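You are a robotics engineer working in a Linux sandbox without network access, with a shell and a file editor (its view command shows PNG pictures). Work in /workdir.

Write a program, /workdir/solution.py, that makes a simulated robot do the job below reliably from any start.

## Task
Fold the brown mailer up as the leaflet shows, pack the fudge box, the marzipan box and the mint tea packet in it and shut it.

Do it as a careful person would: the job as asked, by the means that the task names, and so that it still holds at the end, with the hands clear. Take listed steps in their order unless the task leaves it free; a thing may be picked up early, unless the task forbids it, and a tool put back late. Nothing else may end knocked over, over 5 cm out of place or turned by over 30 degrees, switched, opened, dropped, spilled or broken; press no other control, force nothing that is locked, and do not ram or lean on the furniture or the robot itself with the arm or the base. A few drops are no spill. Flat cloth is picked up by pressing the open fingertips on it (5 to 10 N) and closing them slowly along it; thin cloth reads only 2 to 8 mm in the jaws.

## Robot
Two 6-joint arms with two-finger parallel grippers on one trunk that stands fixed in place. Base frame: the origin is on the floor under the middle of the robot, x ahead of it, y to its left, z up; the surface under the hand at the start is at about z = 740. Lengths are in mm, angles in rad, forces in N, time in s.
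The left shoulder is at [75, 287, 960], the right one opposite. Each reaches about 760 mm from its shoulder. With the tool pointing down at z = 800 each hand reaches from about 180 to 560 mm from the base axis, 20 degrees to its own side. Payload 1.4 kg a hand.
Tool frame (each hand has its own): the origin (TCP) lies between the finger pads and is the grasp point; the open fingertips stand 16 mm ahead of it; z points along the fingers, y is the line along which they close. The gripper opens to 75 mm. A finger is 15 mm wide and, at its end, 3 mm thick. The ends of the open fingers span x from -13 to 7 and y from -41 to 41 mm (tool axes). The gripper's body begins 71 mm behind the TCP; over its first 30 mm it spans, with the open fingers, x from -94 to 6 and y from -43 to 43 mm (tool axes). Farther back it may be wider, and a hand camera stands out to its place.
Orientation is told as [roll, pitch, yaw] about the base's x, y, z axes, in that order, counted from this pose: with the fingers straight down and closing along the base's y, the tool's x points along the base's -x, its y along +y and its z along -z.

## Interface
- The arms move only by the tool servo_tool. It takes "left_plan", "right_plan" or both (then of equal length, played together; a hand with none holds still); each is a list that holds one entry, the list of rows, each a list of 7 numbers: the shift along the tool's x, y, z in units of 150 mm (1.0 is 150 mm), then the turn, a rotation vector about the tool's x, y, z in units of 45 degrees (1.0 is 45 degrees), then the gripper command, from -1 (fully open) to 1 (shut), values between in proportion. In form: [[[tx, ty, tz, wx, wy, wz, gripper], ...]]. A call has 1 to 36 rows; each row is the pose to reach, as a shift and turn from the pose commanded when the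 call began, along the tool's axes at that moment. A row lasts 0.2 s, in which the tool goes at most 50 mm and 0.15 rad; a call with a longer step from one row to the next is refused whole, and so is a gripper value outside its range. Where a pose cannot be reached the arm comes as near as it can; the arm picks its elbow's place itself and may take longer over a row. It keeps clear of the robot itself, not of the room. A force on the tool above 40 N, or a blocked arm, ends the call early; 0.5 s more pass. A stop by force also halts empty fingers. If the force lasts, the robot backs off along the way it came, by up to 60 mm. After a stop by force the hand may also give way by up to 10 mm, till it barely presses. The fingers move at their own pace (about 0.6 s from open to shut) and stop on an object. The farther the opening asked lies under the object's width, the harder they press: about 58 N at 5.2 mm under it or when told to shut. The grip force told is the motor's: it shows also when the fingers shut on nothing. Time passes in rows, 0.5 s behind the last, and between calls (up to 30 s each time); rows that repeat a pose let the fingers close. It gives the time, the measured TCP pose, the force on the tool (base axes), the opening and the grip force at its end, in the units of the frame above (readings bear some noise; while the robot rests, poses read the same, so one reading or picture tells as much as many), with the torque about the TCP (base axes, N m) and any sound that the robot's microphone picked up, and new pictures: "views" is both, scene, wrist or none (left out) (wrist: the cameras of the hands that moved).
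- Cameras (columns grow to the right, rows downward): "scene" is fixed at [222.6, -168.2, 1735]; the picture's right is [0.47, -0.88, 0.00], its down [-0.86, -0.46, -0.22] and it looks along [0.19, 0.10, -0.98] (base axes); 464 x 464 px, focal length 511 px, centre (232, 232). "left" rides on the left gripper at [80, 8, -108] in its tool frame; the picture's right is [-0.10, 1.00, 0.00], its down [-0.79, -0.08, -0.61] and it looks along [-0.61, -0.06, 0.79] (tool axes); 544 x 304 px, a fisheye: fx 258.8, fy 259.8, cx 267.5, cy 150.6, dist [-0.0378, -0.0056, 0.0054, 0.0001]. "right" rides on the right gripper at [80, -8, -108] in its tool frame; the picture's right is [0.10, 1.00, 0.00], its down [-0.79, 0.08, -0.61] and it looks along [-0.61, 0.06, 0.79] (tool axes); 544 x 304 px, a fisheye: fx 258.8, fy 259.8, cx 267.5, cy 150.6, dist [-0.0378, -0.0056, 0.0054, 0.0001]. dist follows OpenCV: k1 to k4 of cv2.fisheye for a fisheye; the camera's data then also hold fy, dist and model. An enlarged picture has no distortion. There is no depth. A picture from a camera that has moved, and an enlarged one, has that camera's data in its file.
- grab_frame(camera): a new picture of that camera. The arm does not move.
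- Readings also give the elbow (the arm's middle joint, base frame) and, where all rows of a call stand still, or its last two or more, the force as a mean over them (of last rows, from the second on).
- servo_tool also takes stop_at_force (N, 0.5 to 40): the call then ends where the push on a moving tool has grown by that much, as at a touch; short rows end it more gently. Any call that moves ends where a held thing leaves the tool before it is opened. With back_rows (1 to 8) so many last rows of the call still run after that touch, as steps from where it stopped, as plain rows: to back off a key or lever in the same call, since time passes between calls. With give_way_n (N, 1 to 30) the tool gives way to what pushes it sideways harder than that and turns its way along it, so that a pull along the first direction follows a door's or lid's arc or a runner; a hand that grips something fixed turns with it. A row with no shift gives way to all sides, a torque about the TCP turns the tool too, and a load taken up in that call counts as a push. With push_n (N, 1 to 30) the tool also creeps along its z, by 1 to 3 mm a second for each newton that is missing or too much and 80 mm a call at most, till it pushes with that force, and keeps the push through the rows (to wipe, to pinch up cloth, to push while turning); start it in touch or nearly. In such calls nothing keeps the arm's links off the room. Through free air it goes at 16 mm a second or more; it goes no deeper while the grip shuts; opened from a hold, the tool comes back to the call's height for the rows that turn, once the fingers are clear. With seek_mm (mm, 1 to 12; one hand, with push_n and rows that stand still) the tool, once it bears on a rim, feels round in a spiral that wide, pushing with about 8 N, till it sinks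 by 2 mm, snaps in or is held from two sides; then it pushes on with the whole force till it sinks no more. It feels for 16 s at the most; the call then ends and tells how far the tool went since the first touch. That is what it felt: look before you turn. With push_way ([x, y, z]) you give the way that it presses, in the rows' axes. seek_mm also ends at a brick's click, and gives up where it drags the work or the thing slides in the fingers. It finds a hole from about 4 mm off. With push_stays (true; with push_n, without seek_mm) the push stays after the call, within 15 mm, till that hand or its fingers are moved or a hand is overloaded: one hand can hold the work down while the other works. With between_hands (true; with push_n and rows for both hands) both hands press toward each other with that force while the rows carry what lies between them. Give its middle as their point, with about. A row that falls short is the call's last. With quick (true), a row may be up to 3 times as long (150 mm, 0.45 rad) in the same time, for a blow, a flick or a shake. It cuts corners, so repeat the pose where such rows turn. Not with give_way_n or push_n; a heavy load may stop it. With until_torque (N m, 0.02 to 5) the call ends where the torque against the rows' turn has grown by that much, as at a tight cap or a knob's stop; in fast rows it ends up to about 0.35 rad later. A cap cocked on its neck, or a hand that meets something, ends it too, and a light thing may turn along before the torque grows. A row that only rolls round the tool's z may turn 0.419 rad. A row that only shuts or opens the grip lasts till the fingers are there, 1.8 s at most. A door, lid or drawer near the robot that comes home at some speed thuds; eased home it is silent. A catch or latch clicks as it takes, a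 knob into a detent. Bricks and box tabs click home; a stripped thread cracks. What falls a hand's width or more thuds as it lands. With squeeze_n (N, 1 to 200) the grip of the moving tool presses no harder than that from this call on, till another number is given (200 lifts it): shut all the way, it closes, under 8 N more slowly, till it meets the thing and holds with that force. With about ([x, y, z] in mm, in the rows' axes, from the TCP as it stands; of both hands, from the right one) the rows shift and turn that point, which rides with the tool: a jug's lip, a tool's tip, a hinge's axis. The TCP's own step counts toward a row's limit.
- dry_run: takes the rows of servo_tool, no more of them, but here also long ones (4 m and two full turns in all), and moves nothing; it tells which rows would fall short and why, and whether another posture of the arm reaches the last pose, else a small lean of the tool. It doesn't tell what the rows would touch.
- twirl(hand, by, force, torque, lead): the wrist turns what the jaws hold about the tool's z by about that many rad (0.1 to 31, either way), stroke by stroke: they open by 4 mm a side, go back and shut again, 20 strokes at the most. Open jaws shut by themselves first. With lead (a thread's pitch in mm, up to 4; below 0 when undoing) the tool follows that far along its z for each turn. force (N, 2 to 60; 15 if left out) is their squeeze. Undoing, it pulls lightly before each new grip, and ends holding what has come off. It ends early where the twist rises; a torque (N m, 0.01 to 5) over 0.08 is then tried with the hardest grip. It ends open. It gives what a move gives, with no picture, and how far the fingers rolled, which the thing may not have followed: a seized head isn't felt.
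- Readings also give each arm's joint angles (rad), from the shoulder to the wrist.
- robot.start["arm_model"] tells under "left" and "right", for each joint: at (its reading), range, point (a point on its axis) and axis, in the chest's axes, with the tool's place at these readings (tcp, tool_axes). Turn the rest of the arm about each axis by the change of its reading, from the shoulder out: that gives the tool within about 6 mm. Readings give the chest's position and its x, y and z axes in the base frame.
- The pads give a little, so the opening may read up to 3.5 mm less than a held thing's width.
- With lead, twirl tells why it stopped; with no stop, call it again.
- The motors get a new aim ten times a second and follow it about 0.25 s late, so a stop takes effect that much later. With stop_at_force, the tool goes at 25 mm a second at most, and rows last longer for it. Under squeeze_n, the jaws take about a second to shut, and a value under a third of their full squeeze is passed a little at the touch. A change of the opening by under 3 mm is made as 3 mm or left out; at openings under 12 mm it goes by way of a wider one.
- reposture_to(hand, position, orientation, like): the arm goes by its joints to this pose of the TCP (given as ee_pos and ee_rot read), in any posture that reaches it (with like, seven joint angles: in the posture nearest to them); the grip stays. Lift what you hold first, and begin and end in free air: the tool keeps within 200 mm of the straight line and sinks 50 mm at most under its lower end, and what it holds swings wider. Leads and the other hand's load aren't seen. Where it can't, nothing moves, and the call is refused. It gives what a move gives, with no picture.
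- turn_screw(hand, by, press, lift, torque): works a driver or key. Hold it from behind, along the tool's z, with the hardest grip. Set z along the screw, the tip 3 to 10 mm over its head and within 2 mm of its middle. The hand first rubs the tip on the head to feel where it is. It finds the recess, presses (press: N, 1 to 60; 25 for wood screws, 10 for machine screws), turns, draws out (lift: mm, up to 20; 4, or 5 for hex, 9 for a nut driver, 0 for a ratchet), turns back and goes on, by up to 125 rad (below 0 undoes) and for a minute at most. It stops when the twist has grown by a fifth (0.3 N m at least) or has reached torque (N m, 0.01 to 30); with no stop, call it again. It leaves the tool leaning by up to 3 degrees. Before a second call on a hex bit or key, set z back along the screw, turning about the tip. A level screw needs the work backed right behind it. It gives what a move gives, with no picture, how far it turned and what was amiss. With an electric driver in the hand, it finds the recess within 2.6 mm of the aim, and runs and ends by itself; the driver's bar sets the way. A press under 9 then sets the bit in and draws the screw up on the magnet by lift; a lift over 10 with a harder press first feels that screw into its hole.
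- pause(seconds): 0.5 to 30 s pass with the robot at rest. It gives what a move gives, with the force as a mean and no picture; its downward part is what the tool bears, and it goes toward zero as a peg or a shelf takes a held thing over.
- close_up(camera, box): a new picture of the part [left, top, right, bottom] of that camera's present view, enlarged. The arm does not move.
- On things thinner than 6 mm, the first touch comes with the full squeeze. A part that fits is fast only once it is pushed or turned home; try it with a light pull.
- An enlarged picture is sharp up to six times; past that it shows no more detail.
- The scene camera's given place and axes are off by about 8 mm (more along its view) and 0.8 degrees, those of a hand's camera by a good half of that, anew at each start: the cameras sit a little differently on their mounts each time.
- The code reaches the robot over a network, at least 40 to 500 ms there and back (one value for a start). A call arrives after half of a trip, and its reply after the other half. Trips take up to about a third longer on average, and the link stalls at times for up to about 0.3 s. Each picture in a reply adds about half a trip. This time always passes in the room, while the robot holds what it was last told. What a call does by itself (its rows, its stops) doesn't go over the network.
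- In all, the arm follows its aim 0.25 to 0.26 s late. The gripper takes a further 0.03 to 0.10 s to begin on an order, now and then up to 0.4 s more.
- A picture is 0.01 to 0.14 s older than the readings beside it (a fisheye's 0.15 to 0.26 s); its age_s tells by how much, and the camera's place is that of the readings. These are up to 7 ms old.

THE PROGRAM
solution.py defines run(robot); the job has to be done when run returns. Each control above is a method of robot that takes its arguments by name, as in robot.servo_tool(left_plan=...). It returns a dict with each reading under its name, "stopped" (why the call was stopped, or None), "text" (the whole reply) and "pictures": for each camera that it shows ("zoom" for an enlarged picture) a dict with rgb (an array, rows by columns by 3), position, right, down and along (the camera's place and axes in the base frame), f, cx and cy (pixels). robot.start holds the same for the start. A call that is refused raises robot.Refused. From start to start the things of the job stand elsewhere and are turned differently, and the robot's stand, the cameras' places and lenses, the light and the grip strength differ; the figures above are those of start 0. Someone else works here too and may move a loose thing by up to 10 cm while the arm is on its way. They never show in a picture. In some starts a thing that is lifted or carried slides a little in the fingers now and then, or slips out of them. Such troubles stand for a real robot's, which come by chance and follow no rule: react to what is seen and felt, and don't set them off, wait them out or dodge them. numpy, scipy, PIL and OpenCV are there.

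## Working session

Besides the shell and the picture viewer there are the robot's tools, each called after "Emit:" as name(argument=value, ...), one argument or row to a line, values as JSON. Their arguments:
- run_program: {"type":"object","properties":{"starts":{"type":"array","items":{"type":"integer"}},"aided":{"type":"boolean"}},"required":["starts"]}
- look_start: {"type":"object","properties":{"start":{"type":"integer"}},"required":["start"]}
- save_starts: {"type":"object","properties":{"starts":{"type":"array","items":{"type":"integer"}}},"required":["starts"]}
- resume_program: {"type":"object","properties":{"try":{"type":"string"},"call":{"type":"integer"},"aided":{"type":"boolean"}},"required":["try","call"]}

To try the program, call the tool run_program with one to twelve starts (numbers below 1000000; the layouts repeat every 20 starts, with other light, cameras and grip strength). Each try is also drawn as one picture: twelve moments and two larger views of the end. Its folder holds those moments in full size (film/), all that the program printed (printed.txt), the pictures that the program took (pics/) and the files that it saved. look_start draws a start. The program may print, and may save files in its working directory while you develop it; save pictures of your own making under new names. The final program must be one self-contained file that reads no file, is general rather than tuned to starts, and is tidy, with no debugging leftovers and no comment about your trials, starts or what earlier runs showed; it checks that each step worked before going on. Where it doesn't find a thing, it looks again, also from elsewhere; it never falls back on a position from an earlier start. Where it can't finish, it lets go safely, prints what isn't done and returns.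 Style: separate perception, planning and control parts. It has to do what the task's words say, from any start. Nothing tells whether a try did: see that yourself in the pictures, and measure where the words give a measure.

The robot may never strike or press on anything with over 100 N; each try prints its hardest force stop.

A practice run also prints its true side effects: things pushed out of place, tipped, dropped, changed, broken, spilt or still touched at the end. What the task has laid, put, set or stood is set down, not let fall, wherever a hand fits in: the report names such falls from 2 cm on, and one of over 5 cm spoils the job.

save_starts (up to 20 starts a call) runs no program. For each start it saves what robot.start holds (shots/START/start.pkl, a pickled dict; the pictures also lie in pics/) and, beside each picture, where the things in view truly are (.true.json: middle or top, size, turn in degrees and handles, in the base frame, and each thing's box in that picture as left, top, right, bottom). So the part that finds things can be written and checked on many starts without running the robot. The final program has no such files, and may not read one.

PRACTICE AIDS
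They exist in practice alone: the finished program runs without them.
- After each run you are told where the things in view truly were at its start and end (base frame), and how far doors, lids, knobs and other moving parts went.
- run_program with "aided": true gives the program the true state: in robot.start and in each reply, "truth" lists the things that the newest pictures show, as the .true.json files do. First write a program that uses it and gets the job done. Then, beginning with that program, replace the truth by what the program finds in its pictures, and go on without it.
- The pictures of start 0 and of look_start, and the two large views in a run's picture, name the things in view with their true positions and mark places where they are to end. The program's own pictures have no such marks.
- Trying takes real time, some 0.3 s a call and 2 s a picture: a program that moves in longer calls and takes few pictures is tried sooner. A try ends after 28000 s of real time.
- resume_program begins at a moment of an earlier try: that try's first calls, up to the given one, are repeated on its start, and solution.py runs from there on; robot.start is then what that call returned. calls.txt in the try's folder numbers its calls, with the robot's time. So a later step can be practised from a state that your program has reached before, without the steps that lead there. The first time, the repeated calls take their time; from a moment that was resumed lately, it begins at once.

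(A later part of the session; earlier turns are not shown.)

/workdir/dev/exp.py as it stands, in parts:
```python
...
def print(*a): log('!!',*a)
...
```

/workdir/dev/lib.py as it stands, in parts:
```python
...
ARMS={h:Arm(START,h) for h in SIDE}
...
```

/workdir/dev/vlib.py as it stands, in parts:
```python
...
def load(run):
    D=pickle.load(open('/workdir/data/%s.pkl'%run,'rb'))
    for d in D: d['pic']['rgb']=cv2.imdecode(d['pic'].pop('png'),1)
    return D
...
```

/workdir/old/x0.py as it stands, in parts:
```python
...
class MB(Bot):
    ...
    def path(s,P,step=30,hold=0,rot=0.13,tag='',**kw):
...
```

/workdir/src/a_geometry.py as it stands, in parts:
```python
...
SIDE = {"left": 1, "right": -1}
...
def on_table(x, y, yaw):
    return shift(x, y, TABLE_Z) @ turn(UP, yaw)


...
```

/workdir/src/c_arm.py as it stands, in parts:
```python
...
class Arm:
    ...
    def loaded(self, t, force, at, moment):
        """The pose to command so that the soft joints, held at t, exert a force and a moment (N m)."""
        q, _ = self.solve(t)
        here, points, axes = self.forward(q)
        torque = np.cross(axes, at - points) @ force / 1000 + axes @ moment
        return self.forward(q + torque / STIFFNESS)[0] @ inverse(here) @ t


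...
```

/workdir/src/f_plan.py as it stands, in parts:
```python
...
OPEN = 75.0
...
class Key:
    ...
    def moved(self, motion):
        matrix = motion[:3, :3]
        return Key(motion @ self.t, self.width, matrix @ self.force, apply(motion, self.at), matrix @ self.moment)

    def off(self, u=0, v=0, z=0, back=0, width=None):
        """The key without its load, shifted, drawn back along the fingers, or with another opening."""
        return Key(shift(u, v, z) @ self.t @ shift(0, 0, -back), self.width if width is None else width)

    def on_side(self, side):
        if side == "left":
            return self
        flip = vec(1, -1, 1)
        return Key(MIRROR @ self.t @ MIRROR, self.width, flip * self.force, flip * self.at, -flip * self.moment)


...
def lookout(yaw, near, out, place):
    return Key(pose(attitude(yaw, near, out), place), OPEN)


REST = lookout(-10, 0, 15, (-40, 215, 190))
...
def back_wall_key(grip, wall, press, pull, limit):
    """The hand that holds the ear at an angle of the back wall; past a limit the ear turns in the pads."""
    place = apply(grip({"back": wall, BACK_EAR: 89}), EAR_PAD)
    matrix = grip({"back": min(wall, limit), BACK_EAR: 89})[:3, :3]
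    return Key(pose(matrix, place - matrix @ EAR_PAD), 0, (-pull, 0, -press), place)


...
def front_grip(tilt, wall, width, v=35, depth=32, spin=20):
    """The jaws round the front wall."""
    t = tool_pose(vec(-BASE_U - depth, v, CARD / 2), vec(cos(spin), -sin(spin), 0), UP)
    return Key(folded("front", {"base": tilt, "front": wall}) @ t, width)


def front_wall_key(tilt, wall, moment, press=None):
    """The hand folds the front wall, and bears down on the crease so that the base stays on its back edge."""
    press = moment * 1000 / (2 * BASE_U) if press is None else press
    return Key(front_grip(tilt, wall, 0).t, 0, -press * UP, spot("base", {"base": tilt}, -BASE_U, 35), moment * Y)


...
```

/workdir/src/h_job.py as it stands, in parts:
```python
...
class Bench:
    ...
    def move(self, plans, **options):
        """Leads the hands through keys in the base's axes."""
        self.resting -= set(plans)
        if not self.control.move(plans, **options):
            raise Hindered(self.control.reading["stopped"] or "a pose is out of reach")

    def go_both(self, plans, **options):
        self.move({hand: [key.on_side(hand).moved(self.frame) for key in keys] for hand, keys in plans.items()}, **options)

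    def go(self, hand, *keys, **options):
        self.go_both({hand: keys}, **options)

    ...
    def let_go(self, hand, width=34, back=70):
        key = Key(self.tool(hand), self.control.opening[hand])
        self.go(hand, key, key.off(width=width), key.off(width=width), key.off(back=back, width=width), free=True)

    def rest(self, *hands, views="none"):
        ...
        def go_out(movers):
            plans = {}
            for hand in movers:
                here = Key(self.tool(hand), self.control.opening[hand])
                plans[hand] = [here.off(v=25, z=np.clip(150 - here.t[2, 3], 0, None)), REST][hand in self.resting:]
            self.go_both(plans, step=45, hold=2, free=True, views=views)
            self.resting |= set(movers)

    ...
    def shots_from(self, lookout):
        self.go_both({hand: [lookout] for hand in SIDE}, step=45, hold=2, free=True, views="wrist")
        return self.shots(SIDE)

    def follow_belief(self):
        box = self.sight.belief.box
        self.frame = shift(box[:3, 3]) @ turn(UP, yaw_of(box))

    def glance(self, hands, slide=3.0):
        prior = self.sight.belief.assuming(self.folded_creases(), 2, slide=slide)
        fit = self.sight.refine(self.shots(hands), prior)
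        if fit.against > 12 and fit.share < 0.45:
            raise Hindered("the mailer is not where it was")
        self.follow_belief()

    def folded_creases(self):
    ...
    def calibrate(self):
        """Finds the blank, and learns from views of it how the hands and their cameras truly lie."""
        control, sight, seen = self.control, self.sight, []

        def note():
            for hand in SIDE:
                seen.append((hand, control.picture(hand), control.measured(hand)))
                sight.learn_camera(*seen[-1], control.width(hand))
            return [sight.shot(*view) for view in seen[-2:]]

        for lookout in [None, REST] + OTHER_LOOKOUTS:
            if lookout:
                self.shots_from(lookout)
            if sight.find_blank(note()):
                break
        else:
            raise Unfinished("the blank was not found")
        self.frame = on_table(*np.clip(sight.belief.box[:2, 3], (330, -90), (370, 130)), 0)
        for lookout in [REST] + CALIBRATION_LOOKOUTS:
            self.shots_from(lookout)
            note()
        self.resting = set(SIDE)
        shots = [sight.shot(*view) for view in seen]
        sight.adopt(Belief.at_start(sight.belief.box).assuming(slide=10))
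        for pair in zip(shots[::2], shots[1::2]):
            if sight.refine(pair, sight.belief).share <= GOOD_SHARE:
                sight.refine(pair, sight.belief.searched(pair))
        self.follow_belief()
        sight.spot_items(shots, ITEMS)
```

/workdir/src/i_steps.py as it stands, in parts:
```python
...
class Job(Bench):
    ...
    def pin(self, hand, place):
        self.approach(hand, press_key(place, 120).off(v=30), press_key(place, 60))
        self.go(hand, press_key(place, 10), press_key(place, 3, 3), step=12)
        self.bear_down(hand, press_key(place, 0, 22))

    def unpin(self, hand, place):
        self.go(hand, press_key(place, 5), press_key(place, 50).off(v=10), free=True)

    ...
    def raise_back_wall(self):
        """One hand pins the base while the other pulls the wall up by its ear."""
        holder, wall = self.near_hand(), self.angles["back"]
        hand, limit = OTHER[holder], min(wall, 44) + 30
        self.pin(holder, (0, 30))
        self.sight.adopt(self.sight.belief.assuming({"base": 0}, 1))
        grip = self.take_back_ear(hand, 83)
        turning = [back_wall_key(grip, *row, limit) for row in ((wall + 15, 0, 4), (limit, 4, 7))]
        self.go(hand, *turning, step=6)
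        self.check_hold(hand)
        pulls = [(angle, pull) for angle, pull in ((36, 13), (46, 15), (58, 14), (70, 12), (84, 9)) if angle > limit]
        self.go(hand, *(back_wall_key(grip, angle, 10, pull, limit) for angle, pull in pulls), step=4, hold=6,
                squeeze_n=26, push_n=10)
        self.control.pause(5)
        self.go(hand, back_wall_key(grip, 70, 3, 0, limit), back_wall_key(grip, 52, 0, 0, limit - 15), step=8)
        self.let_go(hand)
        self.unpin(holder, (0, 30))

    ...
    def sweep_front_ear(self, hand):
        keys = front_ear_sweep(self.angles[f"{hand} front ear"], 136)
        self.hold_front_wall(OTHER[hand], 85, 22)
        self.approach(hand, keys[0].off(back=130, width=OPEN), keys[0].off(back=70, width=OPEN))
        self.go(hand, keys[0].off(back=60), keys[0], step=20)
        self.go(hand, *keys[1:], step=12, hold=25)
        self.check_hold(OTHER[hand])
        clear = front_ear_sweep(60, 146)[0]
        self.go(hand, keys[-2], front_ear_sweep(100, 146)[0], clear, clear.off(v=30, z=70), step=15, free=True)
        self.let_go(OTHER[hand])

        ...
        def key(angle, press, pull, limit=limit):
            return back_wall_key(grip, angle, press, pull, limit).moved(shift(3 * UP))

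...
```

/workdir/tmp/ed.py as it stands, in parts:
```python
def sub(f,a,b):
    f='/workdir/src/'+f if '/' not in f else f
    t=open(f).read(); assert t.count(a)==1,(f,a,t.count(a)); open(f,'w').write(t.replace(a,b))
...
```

```bash
cd /workdir && cat dev/exp.py dev/e1.py sm lg mk.sh final.sh tmp/ed.py; cat src/e_sight.py
```

```text
import pickle,glob,traceback,time,copy
np.set_printoptions(precision=1,suppress=True,linewidth=200)
LOG=open('log.txt','w')
def log(*a): LOG.write(' '.join(map(str,a))+'\n'); LOG.flush()
def tname(n): return n.replace('brown mailer ','').replace('outer wall','outer').replace('inner wall','inner').replace('wall top','top').replace('lid wing','wing').replace('tuck flap','flap').replace(' wall','')
def abbr(n): return n.replace('left ','L').replace('right ','R').replace('front ear','fe').replace('back ear','be').replace('outer','out').replace('inner','in')
class Spy:
    """Wraps the robot: logs every call with the truth."""
    def __init__(s,robot): s.r=robot; s.start=robot.start; s.Refused=robot.Refused; s.job=None; s.ang={}; s.tbox=None; s.tilt=0; s.items={}; s.shown={}; s.n=0; s.truth(robot.start)
    def truth(s,r):
        o=[]
        for t in r.get('truth',[]):
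            if t['name']=='brown mailer':
                s.tbox=on_table(*t['centre'][:2],t['yaw']+90); s.tilt=t['tilt']; m='M%s%.0f'%(vec(*t['centre'][:2]),t['yaw']+90)+(' t%d'%t['tilt'] if t['tilt'] else '')
                if m!=s.shown.get('M'): o.append(m); s.shown['M']=m
            elif 'now' in t and 'mailer' in t['name']:
                n=tname(t['name']); s.ang[n]=t['now']
                if abs(t['now']-s.shown.get(n,0))>1.5: o.append('%s=%.0f'%(abbr(n),t['now'])); s.shown[n]=t['now']
            elif t['name'] in ITEMS: s.items[t['name']]=t
        return ' '.join(sorted(o))
    def __getattr__(s,name):
        def f(**k):
            if WATCH and name=='servo_tool' and s.job.stage in WATCH: k['views']='wrist'
            r=getattr(s.r,name)(**k); s.n+=1; j=s.job; t='#%.1f '%r['clock']
            if name!='grab_frame':
                j.control.reading=r; Q=j.frame[:3,:3].T
                for h in SIDE:
                    if h+'_plan' in k: t+='%s%s F%s w%.0f%s '%(h[0].upper(),apply(inverse(j.frame)@j.control.tool(h),TIP).round(),(Q@j.control.force(h)).round(),r[h+'_width'],'/%.0f'%r[h+'_finger_force'] if r[h+'_finger_force']>3 and r[h+'_width']>3 else '')
            ex={k[:26]:str(v)[:70] for k,v in r.items() if k=='heard' or 'out of' in k}
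            log(t,(r['stopped'] or '').replace('the force on the tool passed its ','').replace('stopped in ','')[:60],s.truth(r),ex or ''); return r
        return f
JOINT=False; WATCH=(); FIX=False; FIRST=0; LAST=99
class Dev(Job):
    MEMORY=('packed','home','locked')
    def __init__(s,robot):
        s.spy=Spy(robot); s.spy.job=s; Job.__init__(s,s.spy); s.stage=-1; s.states=[]; s.data=[]; s.sg=0
    def move(s,plans,**k):
        for h,keys in plans.items():
            c=s.control; A=c.arms[h]
            m=min([A.room(A.loaded(c.errors[h].read_pose(q.t),q.force,q.at,q.moment)) for q in keys if np.linalg.norm(q.force)>1]+[1])
            if m<REACH_MARGIN: log('EASED',h[0],'%.2f'%m,traceback.extract_stack()[-4].name,traceback.extract_stack()[-4].lineno)
        try: return Job.move(s,plans,**k)
        finally:
            for h in plans if JOINT else ():
                c=s.control; A=c.arms[h]; key=plans[h][-1]; q=lambda t: A.solve(t)[0]; rd=c.errors[h].read_pose(key.t); cm=c.command(h,key)
                log('   want',apply(inverse(s.frame)@key.t,TIP).round(),'room %.2f'%A.room(cm),'lean %.0f/%.0f'%tuple(np.degrees(np.arcsin(t[0,2])) for t in (c.tool(h),key.t)))
    def dump(s):
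        r=s.control.reading; S=s.sight; b=S.belief
        s.states.append(dict(clock=r['clock'],pos={h:vec(*r[h+'_ee_pos']) for h in SIDE},stage=s.stage,aim=dict(s.control.aim),opening=dict(s.control.opening),frame=s.frame,resting=set(s.resting),
            belief=(b.errors,b.box,b.angles,b.covariance),items=dict(S.items),casts=S.casts,mounts=S.mounts,ang=dict(s.spy.ang),extra={k:copy.deepcopy(getattr(s,k)) for k in getattr(s,'MEMORY',())}))
        pickle.dump(s.states,open('state3.pkl','wb'))
    def restore(s):
        r=s.spy.start; c=[]
        for f in sorted(glob.glob('/workdir/runs/*/state3.pkl'))[::-1][:150]:
            for st in pickle.load(open(f,'rb')): c.append((abs(st['clock']-r['clock'])*.3+sum(abs(vec(*r[h+'_ee_pos'])-st['pos'][h]).sum() for h in SIDE),-len(c),st,f))
        d,_,st,f=min(c,key=lambda x:(round(x[0],1),-x[1])); log('resume',round(d,1),f[14:28],'stage',st['stage'])
        s.control.aim=dict(st['aim']); s.control.opening=dict(st['opening']); s.frame=st['frame']; s.resting=st['resting']; S=s.sight
        S.adopt(Belief(*st['belief'])); S.items=st['items']; S.casts=st['casts']; S.mounts=st['mounts']; s.spy.ang={**st['ang'],**s.spy.ang}; s.spy.shown=dict(s.spy.ang)
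        for k,v in st['extra'].items(): setattr(s,k,v)
        return st['stage']
    def shots(s,hands):
        out=Job.shots(s,hands)
        for sh in out: s.keep(sh)
        return out
    def keep(s,sh):
        p={k:v for k,v in s.control.picture(sh.hand).items() if k!='rgb'} if sh.hand in s.control.reading.get('pictures',{}) else None
        if p: sh.raw=(sh.hand,p,cv2.imencode('.png',sh.view.rgb)[1],sh.read)
    def compare(s):
        b=s.sight.belief; T=s.spy
        if T.tbox is None: return ''
        A={**T.ang,'base':T.tilt}; o=''
        if T.tilt<3: o='d%s%.1f'%((b.box[:2,3]-T.tbox[:2,3]).round(),yaw_of(b.box)-yaw_of(T.tbox))
        return o+' '+' '.join('%s:%.0f/%.0f'%(abbr(n),b.angles[n],A[n]) for n in A if abs(b.angles[n]-A[n])>3.5 and n not in s.locked)
    def record(s,kind,shots,priors):
        s.data.append(dict(kind=kind,stage=s.stage,clock=s.control.reading['clock'],shots=[getattr(sh,'raw',None) for sh in shots],priors=[(p.errors,p.box,p.angles,p.covariance) for p in priors],ang={**s.spy.ang,'base':s.spy.tilt},tbox=s.spy.tbox,items=dict(s.spy.items)))
    def survey(s,outcomes=({},),measure=(),*a,**k):
        n=[]; S=s.sight; ranked=Sight.ranked
        def spy(shots,priors): n[:]=[shots,priors]; return ranked(S,shots,priors)
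        S.ranked=spy
        try: Job.survey(s,outcomes,measure,*a,**k)
        finally:
            if n: s.record('survey',*n)
        b=S.belief; log('SURVEY n%d sh%.2f'%(len(n[0]),b.share),' '.join('%s=%.0f~%.1f'%(abbr(m),b.angles[m],b.doubt(m)) for m in measure),s.compare())
        if FIX and s.spy.tbox is not None:
            A={**s.spy.ang,'base':s.spy.tilt if s.spy.tilt>3 else 0}; bad={m:A[m] for m in A if abs(A[m]-b.angles[m])>7}
            if bad: log('FIXED',[abbr(m) for m in bad]); S.adopt(n[1][0].assuming(A,1,slide=10).searched(n[0]).fitted(n[0])); s.follow_belief()
        s.dump()
    def glance(s,hands,*a,**k):
        S=s.sight; n=[]; h=hands[0]; pre=inverse(s.frame)@s.control.tool(h)
        def spy(shots,prior): n[:]=[shots,[prior],Sight.refine(S,shots,prior)]; return n[2]
        S.refine=spy
        try: Job.glance(s,hands,*a,**k)
        finally:
            del S.refine; s.record('glance',*n[:2]); post=inverse(s.frame)@s.control.tool(h)
            log('  glance sh%.2f/%d'%(n[2].share,n[2].support),(apply(post,TIP)-apply(pre,TIP)).round(),s.compare())
    def calibrate(s):
        Job.calibrate(s); log('CAL',[len(s.sight.mounts[h]) for h in SIDE],s.sight.belief.share.round(2),s.compare(),list(s.sight.items),s.sight.belief.errors); s.dump()
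    def fetch(s,name,h,c):
        t=s.spy.items.get(name); p=c.route[0]
        if t: log('fetch',name[:4],(p[:2,3]-t['centre'][:2]).round(),'%.0f'%wrap(yaw_of(p)-t['yaw'],180),'at',p[:2,3].round(),'yaw %.0f merit %.2f'%(yaw_of(p),c.merit),'pitch %.0f'%np.degrees(np.arcsin(c.grip[0,2])),'to',c.route[-1][:2,3].round())
        return Job.fetch(s,name,h,c)
    def is_shut(s):
        r=Job.is_shut(s); log('shut?',r,'%.1f~%.1f sh%.2f'%(s.angles['lid'],s.sight.belief.doubt('lid'),s.sight.belief.share),s.spy.ang.get('lid')); return r
    def is_packed(s,name):
        n=name in s.packed or name in s.sight.items; r=Job.is_packed(s,name); t=s.spy.items.get(name)
        if not n: log('packed?',name[:4],r and vec(*s.packed[name]),t and s.spy.tbox is not None and (apply(inverse(s.spy.tbox),t['centre']).round(),'%.0f'%wrap(t['yaw']-yaw_of(s.spy.tbox),180),t.get('tilt')))
        return r
def print(*a): log('!!',*a)
def run(robot):
    j=Dev(robot); t0=time.process_time()
    try:
        first=j.restore() if robot.start['clock']>0.5 else 0
        main(j,first)
    except Exception: log('!!',traceback.format_exc()[-300:])
    log('END stage',j.stage,'cpu %d'%(time.process_time()-t0),'calls',j.spy.n,{abbr(k):round(v) for k,v in j.spy.ang.items()})
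    pickle.dump(dict(data=j.data,casts=j.sight.casts,mounts=j.sight.mounts,start={k:v for k,v in robot.start.items() if k!='pictures'}),open('data3.pkl','wb'))
def steps(j,first,last=99):
    for i,(name,f) in enumerate(j.steps()):
        if first<=i<=last and not(i==0 and j.sight.belief): j.stage=i; log('== %d'%i,name); f()
FIX=False; WATCH=tuple(range(8,15))
def main(j,first): steps(j,first)
#!/bin/bash
# compact summary: per stage number of surveys and the last result; all !! lines
for d in $(ls -d /workdir/runs/${1:-$(ls /workdir/runs | tail -1 | cut -c1-3)}*); do /workdir/lg ${d##*/} 130 s | python3 -c "
import sys,re
o=[]
for l in sys.stdin:
    l=l.rstrip()
    if l.startswith('=='): o.append('\n['+l.split()[1]+']')
    elif l.startswith('S@'):
        w=l.split(); o.append(w[0][1:]+('' if w[1]=='n2' else w[1])+('' if float(w[2][2:])>.85 else w[2])+' '+' '.join(x.split('~')[0] for x in w[3:] if '=' in x or ':' in x))
    elif l.startswith(('fetch','CAL',' ','resume','<')): continue
    elif l.startswith('END'): o.append('\n'+l[:40])
    elif l.startswith('!!'): o.append('\n  '+re.sub(r'stopped in|the force on the tool passed its|\(the read.*','',l)[:110]+'\n  ')
    else: o.append(l[:60])
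t=' '.join(o); t=re.sub(r'\n(\[\d+\])',r' \1',t); print(re.sub(' +',' ',t))
"; done
#!/bin/bash
# lg RUN [width] [s]   s = summary lines only
for d in $(ls -d /workdir/runs/${1:-$(ls /workdir/runs | tail -1 | cut -c1-3)}*); do echo "--- ${d##*/}"; python3 - $d ${2:-150} "$3" <<'Q'
import sys,re
d=sys.argv[1]; t=open(d+'/log.txt').read()
calls={}
try:
    for l in open(d+'/calls.txt'):
        w=l.split()
        if len(w)>3 and w[0].isdigit(): calls.setdefault(w[1],w[0])
except Exception: pass
t=re.sub(r' +',' ',t).replace('[ ','[').replace(' ]',']').replace('. ',' ').replace('.]',']').replace('-0 ','0 ').replace('-0]','0]')
c=''; on=True; rng=re.match(r'(\d+)-(\d+)',sys.argv[3])
for l in t.split('\n'):
    m=re.match(r'#(\d+\.\d) ',l)
    if l.startswith('== ') and rng: on=int(rng[1])<=int(l.split()[1])<=int(rng[2])
    if m:
        c=calls[min(calls,key=lambda k:abs(float(k)-float(m[1])))] if calls else m[1]
        l=c+l[m.end()-1:]
    if l.startswith('SURVEY'): l='S@'+c+l[6:]
    if sys.argv[3]=='s' and (m or l.startswith(' glance')): continue
    if l.strip() and on: print(l[:int(sys.argv[2])].rstrip())
Q
done
cat src/*.py dev/exp.py dev/e1.py > solution.py
cat src/*.py > solution.py
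def sub(f,a,b):
    f='/workdir/src/'+f if '/' not in f else f
    t=open(f).read(); assert t.count(a)==1,(f,a,t.count(a)); open(f,'w').write(t.replace(a,b))
def between(f,a,b,new):
    f='/workdir/src/'+f if '/' not in f else f
    t=open(f).read(); i=t.index(a); j=t.index(b,i+1); open(f,'w').write(t[:i]+new+t[j:])


# ---------------------------------------------------------------- perception: the items

def block_outline(frame, size, view):
    """The outline of a block that stands on a frame's origin, in a camera's axes."""
    eye = inverse(frame)[:3, 3] - UP * size[2] / 2
    places, directions = [np.zeros((0, 3))], [np.zeros((0, 3))]
    for a, b, c in ((0, 1, 2), (1, 2, 0), (2, 0, 1)):
        for sign_a, sign_b in ((1, 1), (1, -1), (-1, 1), (-1, -1)):
            if (eye[a] * sign_a > size[a] / 2) != (eye[b] * sign_b > size[b] / 2):
                ends = np.zeros((2, 3))
                ends[:, a], ends[:, b], ends[:, c] = sign_a, sign_b, (-1, 1)
                points, along = polyline((ends + UP) * size / 2, 3)
                places.append(points)
                directions.append(along)
    points = apply(frame, np.vstack(places))
    outward, extent = across(points, np.vstack(directions) @ frame[:3, :3].T)
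    outward *= np.sign(((points - apply(frame, UP * size[2] / 2)) * outward).sum(1))[:, None]
    shown = view.shows(view.pixels(points))
    return Outline(points[shown], outward[shown], rigid_slopes(points, outward, frame)[shown], 6 * extent[shown])


def item_blobs(name, view, camera, floor):
    """Rough poses of the patches that have an item's colour and no more than about its size."""
    length, width, height = ITEMS[name]
    mask = cv2.morphologyEx((view.items[name] > 0.5).astype(np.uint8), cv2.MORPH_CLOSE, np.ones((5, 5), np.uint8))
    for contour in cv2.findContours(mask, cv2.RETR_EXTERNAL, cv2.CHAIN_APPROX_NONE)[0]:
        rays = view.rays(contour[:, 0].astype(float)) @ camera[:3, :3].T
        if len(rays) < 30 or rays[:, 2].max() > -0.25:
            continue
        spots = (camera[:3, 3] + rays * (floor + 0.6 * height - camera[2, 3]) / rays[:, 2:])[:, :2].astype(np.float32)
        centre, sides, yaw = cv2.minAreaRect(spots)
        if 0.3 * length * width < cv2.contourArea(spots) and max(sides) < length + 35 and min(sides) < width + 35:
            for quarter in (0, 90):
                yield shift(*centre, floor) @ turn(UP, yaw + quarter)


def find_item(name, view, camera, floor=TABLE_Z):
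    """The pose of an item in a view and how well it fits; None if it does not show clearly."""
    closed = cv2.morphologyEx(view.items[name], cv2.MORPH_CLOSE, np.ones((7, 7), np.uint8))
    looks = Looks(view, closed, view.dark * (1 - closed), [view.red, view.yellow])
    found = []
    for guess in item_blobs(name, view, camera, floor):
        place = inverse(camera) @ guess
        fit = Fit([looks], lambda x: [block_outline(place @ twist(x), ITEMS[name], view)],
                  np.diag(vec(8, 8, 1, 0.2, 0.2, 12) ** 2))
        if fit.share > 0.6 and np.diag(fit.covariance)[[0, 1, 5]].max() < 6:
            found.append((fit.share, guess @ twist(fit.x * (1, 1, 0, 0, 0, 1))))
    return max(found, key=lambda pair: pair[0], default=None)


# ---------------------------------------------------------------- perception: what is believed

ARM_DOUBT = vec(1.5, 1.5, 1.5, 2.2, 2.2, 2.5, 0.4, 0.4, 0.7, 0.5, 5, 8, 5)
ARM_SAG = vec(0, 0, 0, 0, 0, 0, 0, 0, 0.8, 1.4, 0, 0, 0)
PICTURE_DOUBT = vec(0.8, 0.8, 0.5, 0.25, 0.25, 0.25)
ARM_STATE = {"left": np.s_[0:13], "right": np.s_[13:26]}
BOX_STATE, ANGLE_STATE = np.s_[26:32], np.s_[32:49]
STATES = 49
GOOD_SHARE, SURE_SHARE = 0.7, 0.85


class ArmError:
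    """How a hand truly lies off its reading: joint offsets, joints that sag under its weight, and a shift."""

    def __init__(self, arm, hand):
        self.arm, self.values = arm, ARM_SAG
        self.middle = self.joint_slopes(pose(FINGERS_DOWN, (360, 80 * SIDE[hand], 800)))[:3]

    def joint_slopes(self, t):
        """The tool's twist about its TCP for each joint parameter."""
        _, points, axes = self.arm.forward(self.arm.solve(t)[0])
        levers = np.cross(axes, apply(t, (-20, 0, -110)) - points) @ -UP / 100
        turns = np.hstack([np.eye(6), np.diag(levers)[:, 1:5]])
        return np.vstack([np.radians(np.cross(axes, t[:3, 3] - points)).T, axes.T]) @ turns

    def slopes(self, t):
        slopes = self.joint_slopes(t)
        slopes[:3] -= self.middle
        return np.hstack([slopes, np.eye(6, 3)])

    def true_pose(self, read):
        return twist(self.slopes(read) @ self.values, read[:3, 3]) @ read

    def read_pose(self, true):
        read = true
        for _ in range(2):
            read = read @ inverse(self.true_pose(read)) @ true
        return read


class Shot:
    """A hand's picture, with the pose that the hand read and its camera's place on it."""

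    def __init__(self, hand, view, read, mount, error):
        self.hand, self.view, self.read, self.mount = hand, view, read, mount
        self.slopes = error.slopes(read)
        self.looks = Looks(view, view.card, view.cover, [view.red, view.yellow])

    def camera(self, errors, noise=0.0):
        return twist(self.slopes @ errors[ARM_STATE[self.hand]] + noise, self.read[:3, 3]) @ self.read @ self.mount


class Belief:
    """The arms' errors, the mailer's place and its crease angles, with their covariance."""

    def __init__(self, errors, box, angles, covariance):
        self.errors, self.box, self.angles, self.covariance = errors, box, angles, covariance
        self.share = self.support = self.against = self.score = 0.0

    @staticmethod
    def at_start(box):
        doubts = np.r_[ARM_DOUBT, ARM_DOUBT, 1, 1, 0.3, 0.15, 0.15, 1, np.full(len(NAMES), 0.2)]
        return Belief(np.r_[ARM_SAG, ARM_SAG], box, dict.fromkeys(NAMES, 0.0), np.diag(doubts ** 2))

    def assuming(self, angles=(), doubt=8.0, box=None, slide=0.0):
        """The belief after a change: some creases at new angles, and the mailer moved, give or take a slide."""
        added = np.zeros(STATES)
        added[BOX_STATE] = vec(1, 1, 0, 0, 0, 0.4) * slide
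        added[ANGLE_STATE] = [doubt * (name in angles and (name != "base" or angles[name] > 0)) for name in NAMES]
        return Belief(self.errors, self.box if box is None else box, {**self.angles, **dict(angles)},
                      self.covariance + np.diag(added ** 2))

    def knowing(self, angles):
        """The belief with some creases at angles that are beyond doubt."""
        free = np.ones(STATES)
        free[ANGLE_STATE] = [name not in angles for name in NAMES]
        covariance = self.covariance * np.outer(free, free) + np.diag(1 - free) * 0.2
        return Belief(self.errors, self.box, {**self.angles, **angles}, covariance)

    def rocked(self):
        """The belief that the mailer has rocked from its base onto its back wall, or the other way."""
        return self.assuming({"base": 0 if self.angles["base"] > 5 else self.angles["back"], "back": self.angles["back"]})

    def doubt(self, crease):
        return np.sqrt(np.diag(self.covariance)[ANGLE_STATE][NAMES.index(crease)])

    def overlap(self, shots):
        """A function that tells, for a pose of the mailer, how well its silhouette covers the card in the pictures."""
        polygons = Shape(np.eye(4), [self.angles[name] for name in NAMES]).polygons()
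        cameras = [(shot.view, inverse(shot.camera(self.errors))) for shot in shots]
        return lambda box: sum(view.card_within([apply(eye @ box, p) for p in polygons]) for view, eye in cameras)

    def searched(self, shots, step=48.0):
        """The belief with the mailer slid, in ever smaller steps, to where its silhouette fits best."""
        overlap = self.overlap(shots)
        best = overlap(self.box), self.box
        while step > 2:
            moves = [shift(s * step * way) for way in (X, Y) for s in (1, -1)] + [turn(UP, s * step / 3) for s in (1, -1)]
            tried = max(((overlap(best[1] @ move), best[1] @ move) for move in moves), key=lambda pair: pair[0])
            best, step = (tried, step) if tried[0] > best[0] else (best, step / 2)
        return self.assuming(box=best[1], slide=8)

    def fitted(self, shots):
        """The belief refined by pictures; its share and score tell how well they agree with it."""
        angles = np.array([self.angles[name] for name in NAMES])
        noises = [np.s_[STATES + 6 * k:STATES + 6 * k + 6] for k in range(len(shots))]

        def outline(x, shot, noise):
            eye = inverse(shot.camera(self.errors + x[:BOX_STATE.start], x[noise]))
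            found = Shape(eye @ self.box @ twist(x[BOX_STATE]), angles + x[ANGLE_STATE]).outline(shot.view)
            by_hand = -rigid_slopes(found.points, found.outward, eye @ shift(shot.read[:3, 3]))
            slopes = np.zeros((len(by_hand), len(x)))
            slopes[:, BOX_STATE.start:STATES], slopes[:, noise] = found.slopes, by_hand
            slopes[:, ARM_STATE[shot.hand]] = by_hand @ shot.slopes
            found.slopes = slopes
            return found

        prior = np.diag(np.r_[np.zeros(STATES), np.tile(PICTURE_DOUBT, len(shots)) ** 2])
        prior[:STATES, :STATES] = self.covariance
        fit = Fit([shot.looks for shot in shots], lambda x: [outline(x, *pair) for pair in zip(shots, noises)], prior)
        after = Belief(self.errors + fit.x[:BOX_STATE.start], self.box @ twist(fit.x[BOX_STATE]),
                       dict(zip(NAMES, angles + fit.x[ANGLE_STATE])), fit.covariance[:STATES, :STATES])
        after.share, after.support, after.against, after.fit = fit.share, fit.support, fit.against, fit
        after.score = fit.support - fit.against + after.overlap(shots)(after.box) / 8
        return after


class Sight:
    """Keeps the belief up to date from the hands' pictures."""

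    def __init__(self, errors):
        self.errors, self.belief, self.items = errors, None, {}
        self.casts, self.mounts = {hand: [] for hand in SIDE}, {hand: [] for hand in SIDE}

    def learn_camera(self, hand, picture, read, width):
        """Notes a camera's colour cast and its place on the hand."""
        cast = colour_cast(picture["rgb"])
        self.casts[hand] += [] if cast is None else [cast]
        mount = find_mount(self.view(hand, picture), read, width)
        self.mounts[hand] += [] if mount is None else [mount]

    def view(self, hand, picture):
        return View(picture, np.median(self.casts[hand] or [(0, 0)], axis=0))

    def shot(self, hand, picture, read):
        view = self.view(hand, picture)
        mounts = self.mounts[hand] or [inverse(read) @ view.pose]
        mount = pose(Rotation.from_matrix([m[:3, :3] for m in mounts]).mean().as_matrix(), np.median(mounts, axis=0)[:3, 3])
        return Shot(hand, view, read, mount, self.errors[hand])

    def adopt(self, belief):
        self.belief = belief
        for hand, error in self.errors.items():
            error.values = belief.errors[ARM_STATE[hand]]

    def find_blank(self, shots):
        """Looks for the flat blank anywhere before the robot; tells whether it was found."""
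        guesses = [Belief.at_start(on_table(360, 0, yaw)).searched(shots, 96) for yaw in (-40, 0, 40)]
        best = max((guess.assuming(slide=15).fitted(shots) for guess in guesses), key=lambda belief: belief.score)
        if best.share > GOOD_SHARE and best.support > 40:
            self.adopt(best)
        return self.belief is best

    def refine(self, shots, prior):
        """Adopts the fit of a belief to pictures if they agree with it, and returns the fit."""
        fitted = prior.fitted(shots)
        if fitted.share > GOOD_SHARE:
            self.adopt(fitted)
        return fitted

    def ranked(self, shots, priors):
        """The fits of rival beliefs, the best first; the mailer is sought farther off if none fits well."""
        fits = [prior.fitted(shots) for prior in priors]
        if max(fit.share for fit in fits) < SURE_SHARE:
            priors = priors + [prior.rocked() for prior in priors if 10 < prior.angles["back"] < 70]
            fits += [prior.searched(shots).fitted(shots) for prior in priors]
        return sorted(fits, key=lambda fit: -fit.score)

    def spot_items(self, shots, names, floor=TABLE_Z):
        """Notes where the named items show in the pictures; tells whether all of them did."""
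        complete = True
        for name in names:
            found = [find_item(name, shot.view, shot.camera(self.belief.errors), floor) for shot in shots]
            if any(found):
                self.items[name] = max(filter(None, found), key=lambda pair: pair[0])[1]
            complete &= any(found)
        return complete

    def span_in_tray(self, name, shot):
        """How far across the tray an item reaches that lies in it; None if it is not seen to lie there."""
        eye = inverse(self.belief.box) @ shot.camera(self.belief.errors)
        mask = cv2.morphologyEx((shot.view.items[name] > 0.5).astype(np.uint8), cv2.MORPH_OPEN, np.ones((3, 3), np.uint8))
        rays = shot.view.rays(np.argwhere(mask)[:, ::-1].astype(float)) @ eye[:3, :3].T
        spots = eye[:3, 3] + rays * (CARD + ITEMS[name][2] - eye[2, 3]) / rays[:, 2:]
        inside, about = ((abs(spots[:, :2]) < (BASE_U + margin, BASE_V + margin)).all(1) for margin in (0, 40))
        if inside.sum() > max(300, 0.9 * about.sum()):
            return tuple(np.percentile(spots[inside, 1], (1, 99)))
        return None
```

```bash
cd /workdir && cat tmp/r2.py; cat dev/lib.py | head -30; ./lg 111_start7 170 5-5
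```

```text
import sys; sys.path.insert(0,'/workdir/dev')
from lib import *
def room(h,key,fr):
    k=key.on_side(h).moved(fr); A=ARMS[h]; return A.room(A.loaded(k.t,k.force,k.at,k.moment))
def stiff(h,key,fr):
    k=key.on_side(h).moved(fr); A=ARMS[h]; a=A.loaded(k.t,vec(0,0,-10),k.at,np.zeros(3)); d=apply(a@inverse(k.t),k.at)-k.at; return d
ang={'back':39,'base':0,BACK_EAR:87}
g=ear_grip(ang,94); grip=carried(g.t,BACK_EAR,ang)
for x in (365,380):
  for y in (-120,-60,0,60,120):
    fr=on_table(x,y,0)
    ks=[g.off(back=115),g]+[back_wall_key(grip,90,23,2,l) for l in (70,79,85,90)]
    t=ks[-1].t
    hk=[holder_key(t,(BASE_U,85,0),20,.6,**k) for k in ({'tilt':9},{'push':4,'prop':.9})]
    print(x,y,'hold',' '.join('%3.0f'%(100*room('left',k,fr)) for k in ks+hk),'| roll',' '.join('%3.0f'%(100*room('left',k,fr)) for k in roll_sweep()[::2]+roll_over()[::2]+[clamp_key(22),clamp_key(12,27)]),stiff('left',ks[-1],fr).round(),stiff('left',clamp_key(12,27),fr).round())
import sys,glob,pickle,os
for f in sorted(glob.glob('/workdir/src/*.py')): exec(compile(open(f).read(),f,'exec'),globals())
np.set_printoptions(precision=2,suppress=True,linewidth=200)
START=pickle.load(open('/workdir/shots/5/start.pkl','rb'))
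ARMS={h:Arm(START,h) for h in SIDE}
def margin(h,keys,box,side=None):
    m=9
    for k in keys:
        k=k.on_side(side or h).moved(box); a=ARMS[h]
        m=min(m,a.solve(k.t)[1],a.solve(a.loaded(k.t,k.force,k.at,k.moment))[1])
        P=apply(k.t,hand_corners(k.width)); pts=a.forward(a.solve(k.t)[0])[1]
        P=np.vstack([P,pts[3:5]]); r=np.r_[np.zeros(len(P)-2),59,49]
        g=np.hypot(np.maximum(P[:,0]-TRUNK_FRONT,0),np.maximum(P[:,2]-TRUNK_TOP,0))-r
        if g.min()<5: m=min(m,-0.99)
    return m
def rmap(jobs,xs=range(280,401,20),ys=(-60,0,60,120),rs=(-20,0,20)):
    print('x\\y,rot',*['%d,%d'%(y,r) for r in rs for y in ys])
    for x in xs: print(x,*[('| ' if y==ys[0] else '')+'%3d'%np.clip(100*min(margin(j[0],j[1],on_table(x,y,r),*j[2:]) for j in jobs),-99,99) for r in rs for y in ys])
def low(keys): return [int(apply(k.t,hand_corners(k.width))[hand_corners(0)[:,2]<10,2].min()) for k in keys]
def box_cloud(lo,hi):
    g=np.stack(np.meshgrid(*[np.linspace(a,b,int((b-a)/6)+2) for a,b in zip(lo,hi)]),-1).reshape(-1,3)
    return g[((g==lo)|(g==hi)).any(1)]
BODY=np.vstack([box_cloud((-100,-45,-110),(6,45,-71)),box_cloud((70,-28,-142),(100,28,-108)),box_cloud((-80,-35,-200),(-8,35,-110))])
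def clear(k,ang,lim=12):
    P=apply(k.t,np.vstack([finger_cloud(k.width),BODY])); o={'table':P[:,2].min()}
    for n in PANELS:
        Q=apply(inverse(folded(n,ang)),P); o[n]=np.hypot(np.maximum(-inside(n,Q),0),np.maximum(abs(Q[:,2]-1.5)-1.5,0)).min()
    return {n.replace('left ','L').replace('right ','R'):int(d) for n,d in o.items() if d<lim}
from scipy.spatial import cKDTree
def gap(k1,k2):
--- 111_start7
== 5 raise the front wall
91 R[116 -41 84] F[-1 0 4] w0
 glance sh0.95/63 [0 1 0] d[0 6]-0.5
92 R[157 -43 11] F[-7 -3 1] w0 M[361 -64]-1 t40
93 R[162 -40 136] F[-1 0 -4] w0
94 L[-40 213 174] F[2 -1 -2] w74 R[-42 -212 178] F[5 0 2] w75
S@94 n2 sh0.89 front=0~1.0 base=41~0.5
95 R[-97 -58 136] F[-1 -1 2] w45
 glance sh0.76/44 [0 -2 0]
96 R[-57 -39 97] F[-3 -4 2] w45
97 R[-53 -37 99] F[-3 -2 2] w2 M[359 -64]-2 t38 back=39 front=13
98 R[-49 -36 35] F[-1 -1 6] w2 M[355 -65]-4 front=100
99 R[-34 -29 21] F[1 0 9] w2 Lfe=-17 M[303 -60]-4 Rfe=-17 back=22 front=144
100 R[-52 -36 31] F[5 2 0] w2 Lfe=-5 M[291 -66]-1 Rfe=-5 back=30 front=124
101 R[-77 -41 35] F[-1 -1 14] w2 M[347 -68]0 front=91
102 R[-76 -64 98] F[1 3 -2] w34 front=84
103 L[-40 213 175] F[-5 0 0] w74 R[-38 -209 174] F[1 0 0] w75
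S@103 n2 sh0.87 front=79~1.6 base=2~1.1 d[-1 7]0.0 Lfe:-0/-5 Rfe:-0/-5 front:79/84
```

```bash
cd /workdir && cat > tmp/p1.py <<'E'
import sys; sys.path.insert(0,'tmp')
from ed import *
sub('h_job.py','''        self.go(hand, key, key.off(width=width), key.off(width=width), key.off(back=back, width=width), free=True)
''','''        self.go(hand, key, key.off(width=width), key.off(back=back, width=width), free=True, squeeze_n=200)

    def in_reach(self, hand, lookout):
        """A lookout in the base's axes: square to the robot and not too far out, however the mailer lies."""
        return lookout.on_side(hand).moved(on_table(*np.clip(self.frame[:2, 3], (330, -90), (370, 130)), 0))
''')
sub('h_job.py','key, key.off(width=width), key.off(back=back','key, key.off(width=width), key.off(width=width), key.off(back=back')
sub('h_job.py','''                plans[hand] = [here.off(v=25, z=np.clip(150 - here.t[2, 3], 0, None)), REST][hand in self.resting:]
            self.go_both(plans, step=45, hold=2, free=True, views=views)
''','''                lifted = here.off(v=25, z=np.clip(150 - here.t[2, 3], 0, None)).on_side(hand).moved(self.frame)
                plans[hand] = [lifted, self.in_reach(hand, REST)][hand in self.resting:]
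            self.move(plans, step=45, hold=2, free=True, views=views, squeeze_n=200)
''')
sub('h_job.py','''        self.go_both({hand: [lookout] for hand in SIDE}, step=45, hold=2, free=True, views="wrist")
        return''','''        """Pictures of both hands from a lookout, or from as near to it as they get."""
        self.resting = set()
        self.control.move({hand: [self.in_reach(hand, lookout)] for hand in SIDE}, step=45, hold=2, free=True, views="wrist")
        return''')
sub('h_job.py','''        self.frame = on_table(*np.clip(sight.belief.box[:2, 3], (330, -90), (370, 130)), 0)
''','''        self.follow_belief()
''')
sub('i_steps.py','''        self.go(hand, keys[0].off(back=60), keys[0], step=20)
''','''        self.go(hand, keys[0].off(back=60, width=OPEN), keys[0].off(back=60), keys[0], step=20)
''')
sub('i_steps.py','self.pin(holder, (0, 30))','self.pin(holder, (0, 42))')
sub('i_steps.py','self.unpin(holder, (0, 30))','self.unpin(holder, (0, 42))')
sub('i_steps.py','''back_wall_key(grip, angle, 10, pull, limit) for angle, pull in pulls), step=4, hold=6,
                squeeze_n=26, push_n=10)''','''back_wall_key(grip, angle, 13, pull, limit) for angle, pull in pulls), step=4, hold=6,
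                squeeze_n=26, push_n=14)''')
E
python3 tmp/p1.py; cat > tmp/r3.py <<'E'
import sys; sys.path.insert(0,'/workdir/dev')
from lib import *
def room(h,key,fr):
    k=key.on_side(h).moved(fr); A=ARMS[h]; return A.room(A.loaded(k.t,k.force,k.at,k.moment))
for tilt in (33,42):
  print('tilt',tilt)
  for x in (300,310,318,325):
    o=''
    for y in (0,60,120):
      fr=on_table(x,y,0); g=front_grip(tilt,0,45)
      ks=[g.off(back=125),g.off(back=60),g]+[front_wall_key(*r) for r in [(0.85 * tilt, 25, 0.2), (0.55 * tilt, 48, 0.35), (3 + 0.1 * tilt, 72, 0.5),(2,100,.6),(0,144,.85)]]
      o+=' |'+' '.join('%3.0f'%(100*room('left',k,fr)) for k in ks)
    print(x,o)
E
python3 tmp/r3.py; python3 - <<'E'
import json,glob
for s in range(20):
    f=glob.glob('/workdir/shots/%d/pics/*scene*.true.json'%s)[0]; T=json.load(open(f)); T=T if isinstance(T,list) else T.get('things',T)
    m=[t for t in T if t['name']=='brown mailer'][0]; l=[t for t in T if 'leaflet' in t['name']]
    print(s,[round(v) for v in m['centre'][:2]],[([round(v) for v in t['centre']],[round(v) for v in t['size']],t.get('yaw')) for t in l])
E
```

```text
tilt 33
300  |-15 -21 -34 -19 -16 -11  14  13 |-15 -21 -34 -19 -16 -11  14  16 |-15 -21 -34 -19 -16 -11  14  17
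310  |-15 -19 -34 -17 -12  -6  19   8 |-15 -19 -34 -17 -12  -6  19  12 |-15 -19 -34 -18 -13  -7  19  14
318  |-15 -19 -31 -15  -9  -2  23   4 |-15 -19 -31 -15  -9  -3  23   9 |-15 -19 -31 -15 -10  -3  23  10
325  |-15 -19 -28 -13  -6   1  27  -0 |-15 -19 -28 -13  -7   1  26   5 |-15 -19 -28 -13  -7   0  26   7
tilt 42
300  |  6 -12 -17  -3  -5  -9  14  13 |  6 -12 -17  -3  -5  -9  14  16 |  6 -12 -17  -3  -5 -10  14  17
310  |  6  -7 -15  -0  -2  -4  19   8 |  6  -7 -15  -0  -2  -5  19  12 |  6  -7 -15  -1  -2  -5  19  14
318  |  6  -3 -13   2   1  -1  23   4 |  6  -3 -13   2   1  -1  23   9 |  6  -3 -13   2   1  -1  23  10
325  |  6   0 -10   4   4   3  27  -0 |  6   0 -10   4   4   2  26   5 |  6   0 -10   4   3   2  26   7
0 [307, -45] []
1 [379, 29] []
2 [343, 41] []
3 [354, 169] []
4 [273, -35] []
5 [386, 24] []
6 [379, 117] []
7 [377, -80] []
8 [378, 103] []
9 [409, 113] []
10 [364, 125] []
11 [304, 7] []
12 [315, 97] []
13 [328, 97] []
14 [377, 0] []
15 [287, 115] []
16 [295, 8] []
17 [408, -32] []
18 [300, 17] []
19 [313, 92] []
```

```bash
cd /workdir && cat > tmp/r3.py <<'E'
import sys; sys.path.insert(0,'/workdir/dev')
from lib import *
def room(h,key,fr):
    k=key.on_side(h).moved(fr); A=ARMS[h]; return A.room(A.loaded(k.t,k.force,k.at,k.moment))
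for tilt in (33,42):
  print('tilt',tilt)
  for x in (300,310,325,345):
    o=''
    for y in (0,120):
      fr=on_table(x,y,0); 
      ks=[front_grip(tilt,0,45,spin=s) for s in (20,35,50)]+[front_wall_key(*r) for r in [(tilt, 40, 0.3), (0.6 * tilt, 62, 0.45), (3 + 0.1 * tilt, 86, 0.55)]]
      o+=' |'+' '.join('%3.0f'%(100*room('left',k,fr)) for k in ks)
    print(x,o)
E
python3 tmp/r3.py; ./lg 111_start4 170 5-5 | head -24;  python3 - <<'E'
import json,glob
f=glob.glob('/workdir/shots/4/pics/*scene*.true.json')[0]; print(open(f).read()[:300]); print([t['name'] for t in json.load(open(f))])
E
```

```text
tilt 33
300  |-34 -35 -35   8   4   7 |-34 -107 -252   7   3   7
310  |-34 -34 -30  11   8  12 |-34 -291 -243  10   7  11
325  |-28 -27 -23  16  14  19 |-28 -223 -217  16  14  19
345  |-18 -17 -17  24  23  29 |-18 -82 -144  23  22  28
tilt 42
300  |-17 -17 -19  19  10   8 |-17 -17 -27  18  10   8
310  |-15 -15 -15  23  15  13 |-15 -16 -26  23  15  13
325  |-10 -10  -9  31  23  20 |-10 -14 -21  30  22  20
345  | -2  -2   0  41  33  30 | -2 -10 -14  40  32  30
--- 111_start4
== 5 raise the front wall
97 R[116 -41 88] F[1 1 2] w0
 glance sh0.86/54 [-2 0 0] d[1 3]-0.9
98 R[160 -42 14] F[-3 -1 2] w0 M[344 -34]-1 t41
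99 R[161 -40 140] F[0 0 -3] w0
100 L[-40 212 175] F[-4 0 0] w74 R[-36 -211 172] F[2 -1 -1] w75
S@100 n2 sh0.87 front=-1~1.1 base=41~0.5
101 R[-98 -60 135] F[-2 -5 0] w45
 glance sh0.81/45 [-1 0 0]
102 R[-57 -33 99] F[-1 -1 2] w45
103 R[-52 -33 103] F[-2 -1 2] w2 M[343 -34]-2 t39 back=40 front=14
104 R[-49 -31 36] F[1 1 10] w2 M[338 -33]-3 back=3 front=99
105 R[-35 -27 23] F[3 2 10] w2 Lfe=-16 M[299 -31]-1 Rfe=-16 back=13 front=144
106 R[-52 -33 33] F[5 1 2] w2 Lfe=-3 M[289 -35]1 Rfe=-3 front=123
107 R[-77 -35 36] F[0 -2 14] w2 M[346 -36]2 back=14 front=91
108 R[-75 -57 99] F[1 2 -3] w34 M[347 -36]2 t10 front=84
109 L[-41 212 174] F[-4 1 -2] w74 R[-39 -209 173] F[2 1 0] w75
110 L[1 180 213] F[-2 0 -2] w74 R[2 -179 212] F[0 0 -3] w75
111 L[-43 211 174] F[1 -1 2] w74 R[-42 -209 175] F[-2 1 2] w75
S@111 n4 sh0.90 front=84~0.9 base=11~0.7
{"time_s": 0.0, "things": [{"name": "brown mailer", "centre": [273.0, -35.0, 741.0], "size": [186.0, 118.0, 3.0], "yaw": -98.0, "tilt": 0, "foot_top_z": [740.0, 743.0], "box": [156, 233, 241, 330]}, {"name": "fudge box", "centre": [462.0, 206.0, 749.0], "size": [82.0, 42.0, 18.0], "yaw": -149.0, "tiTraceback (most recent call last):
  File "<stdin>", line 2, in <module>
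TypeError: string indices must be integers, not 'str'
```

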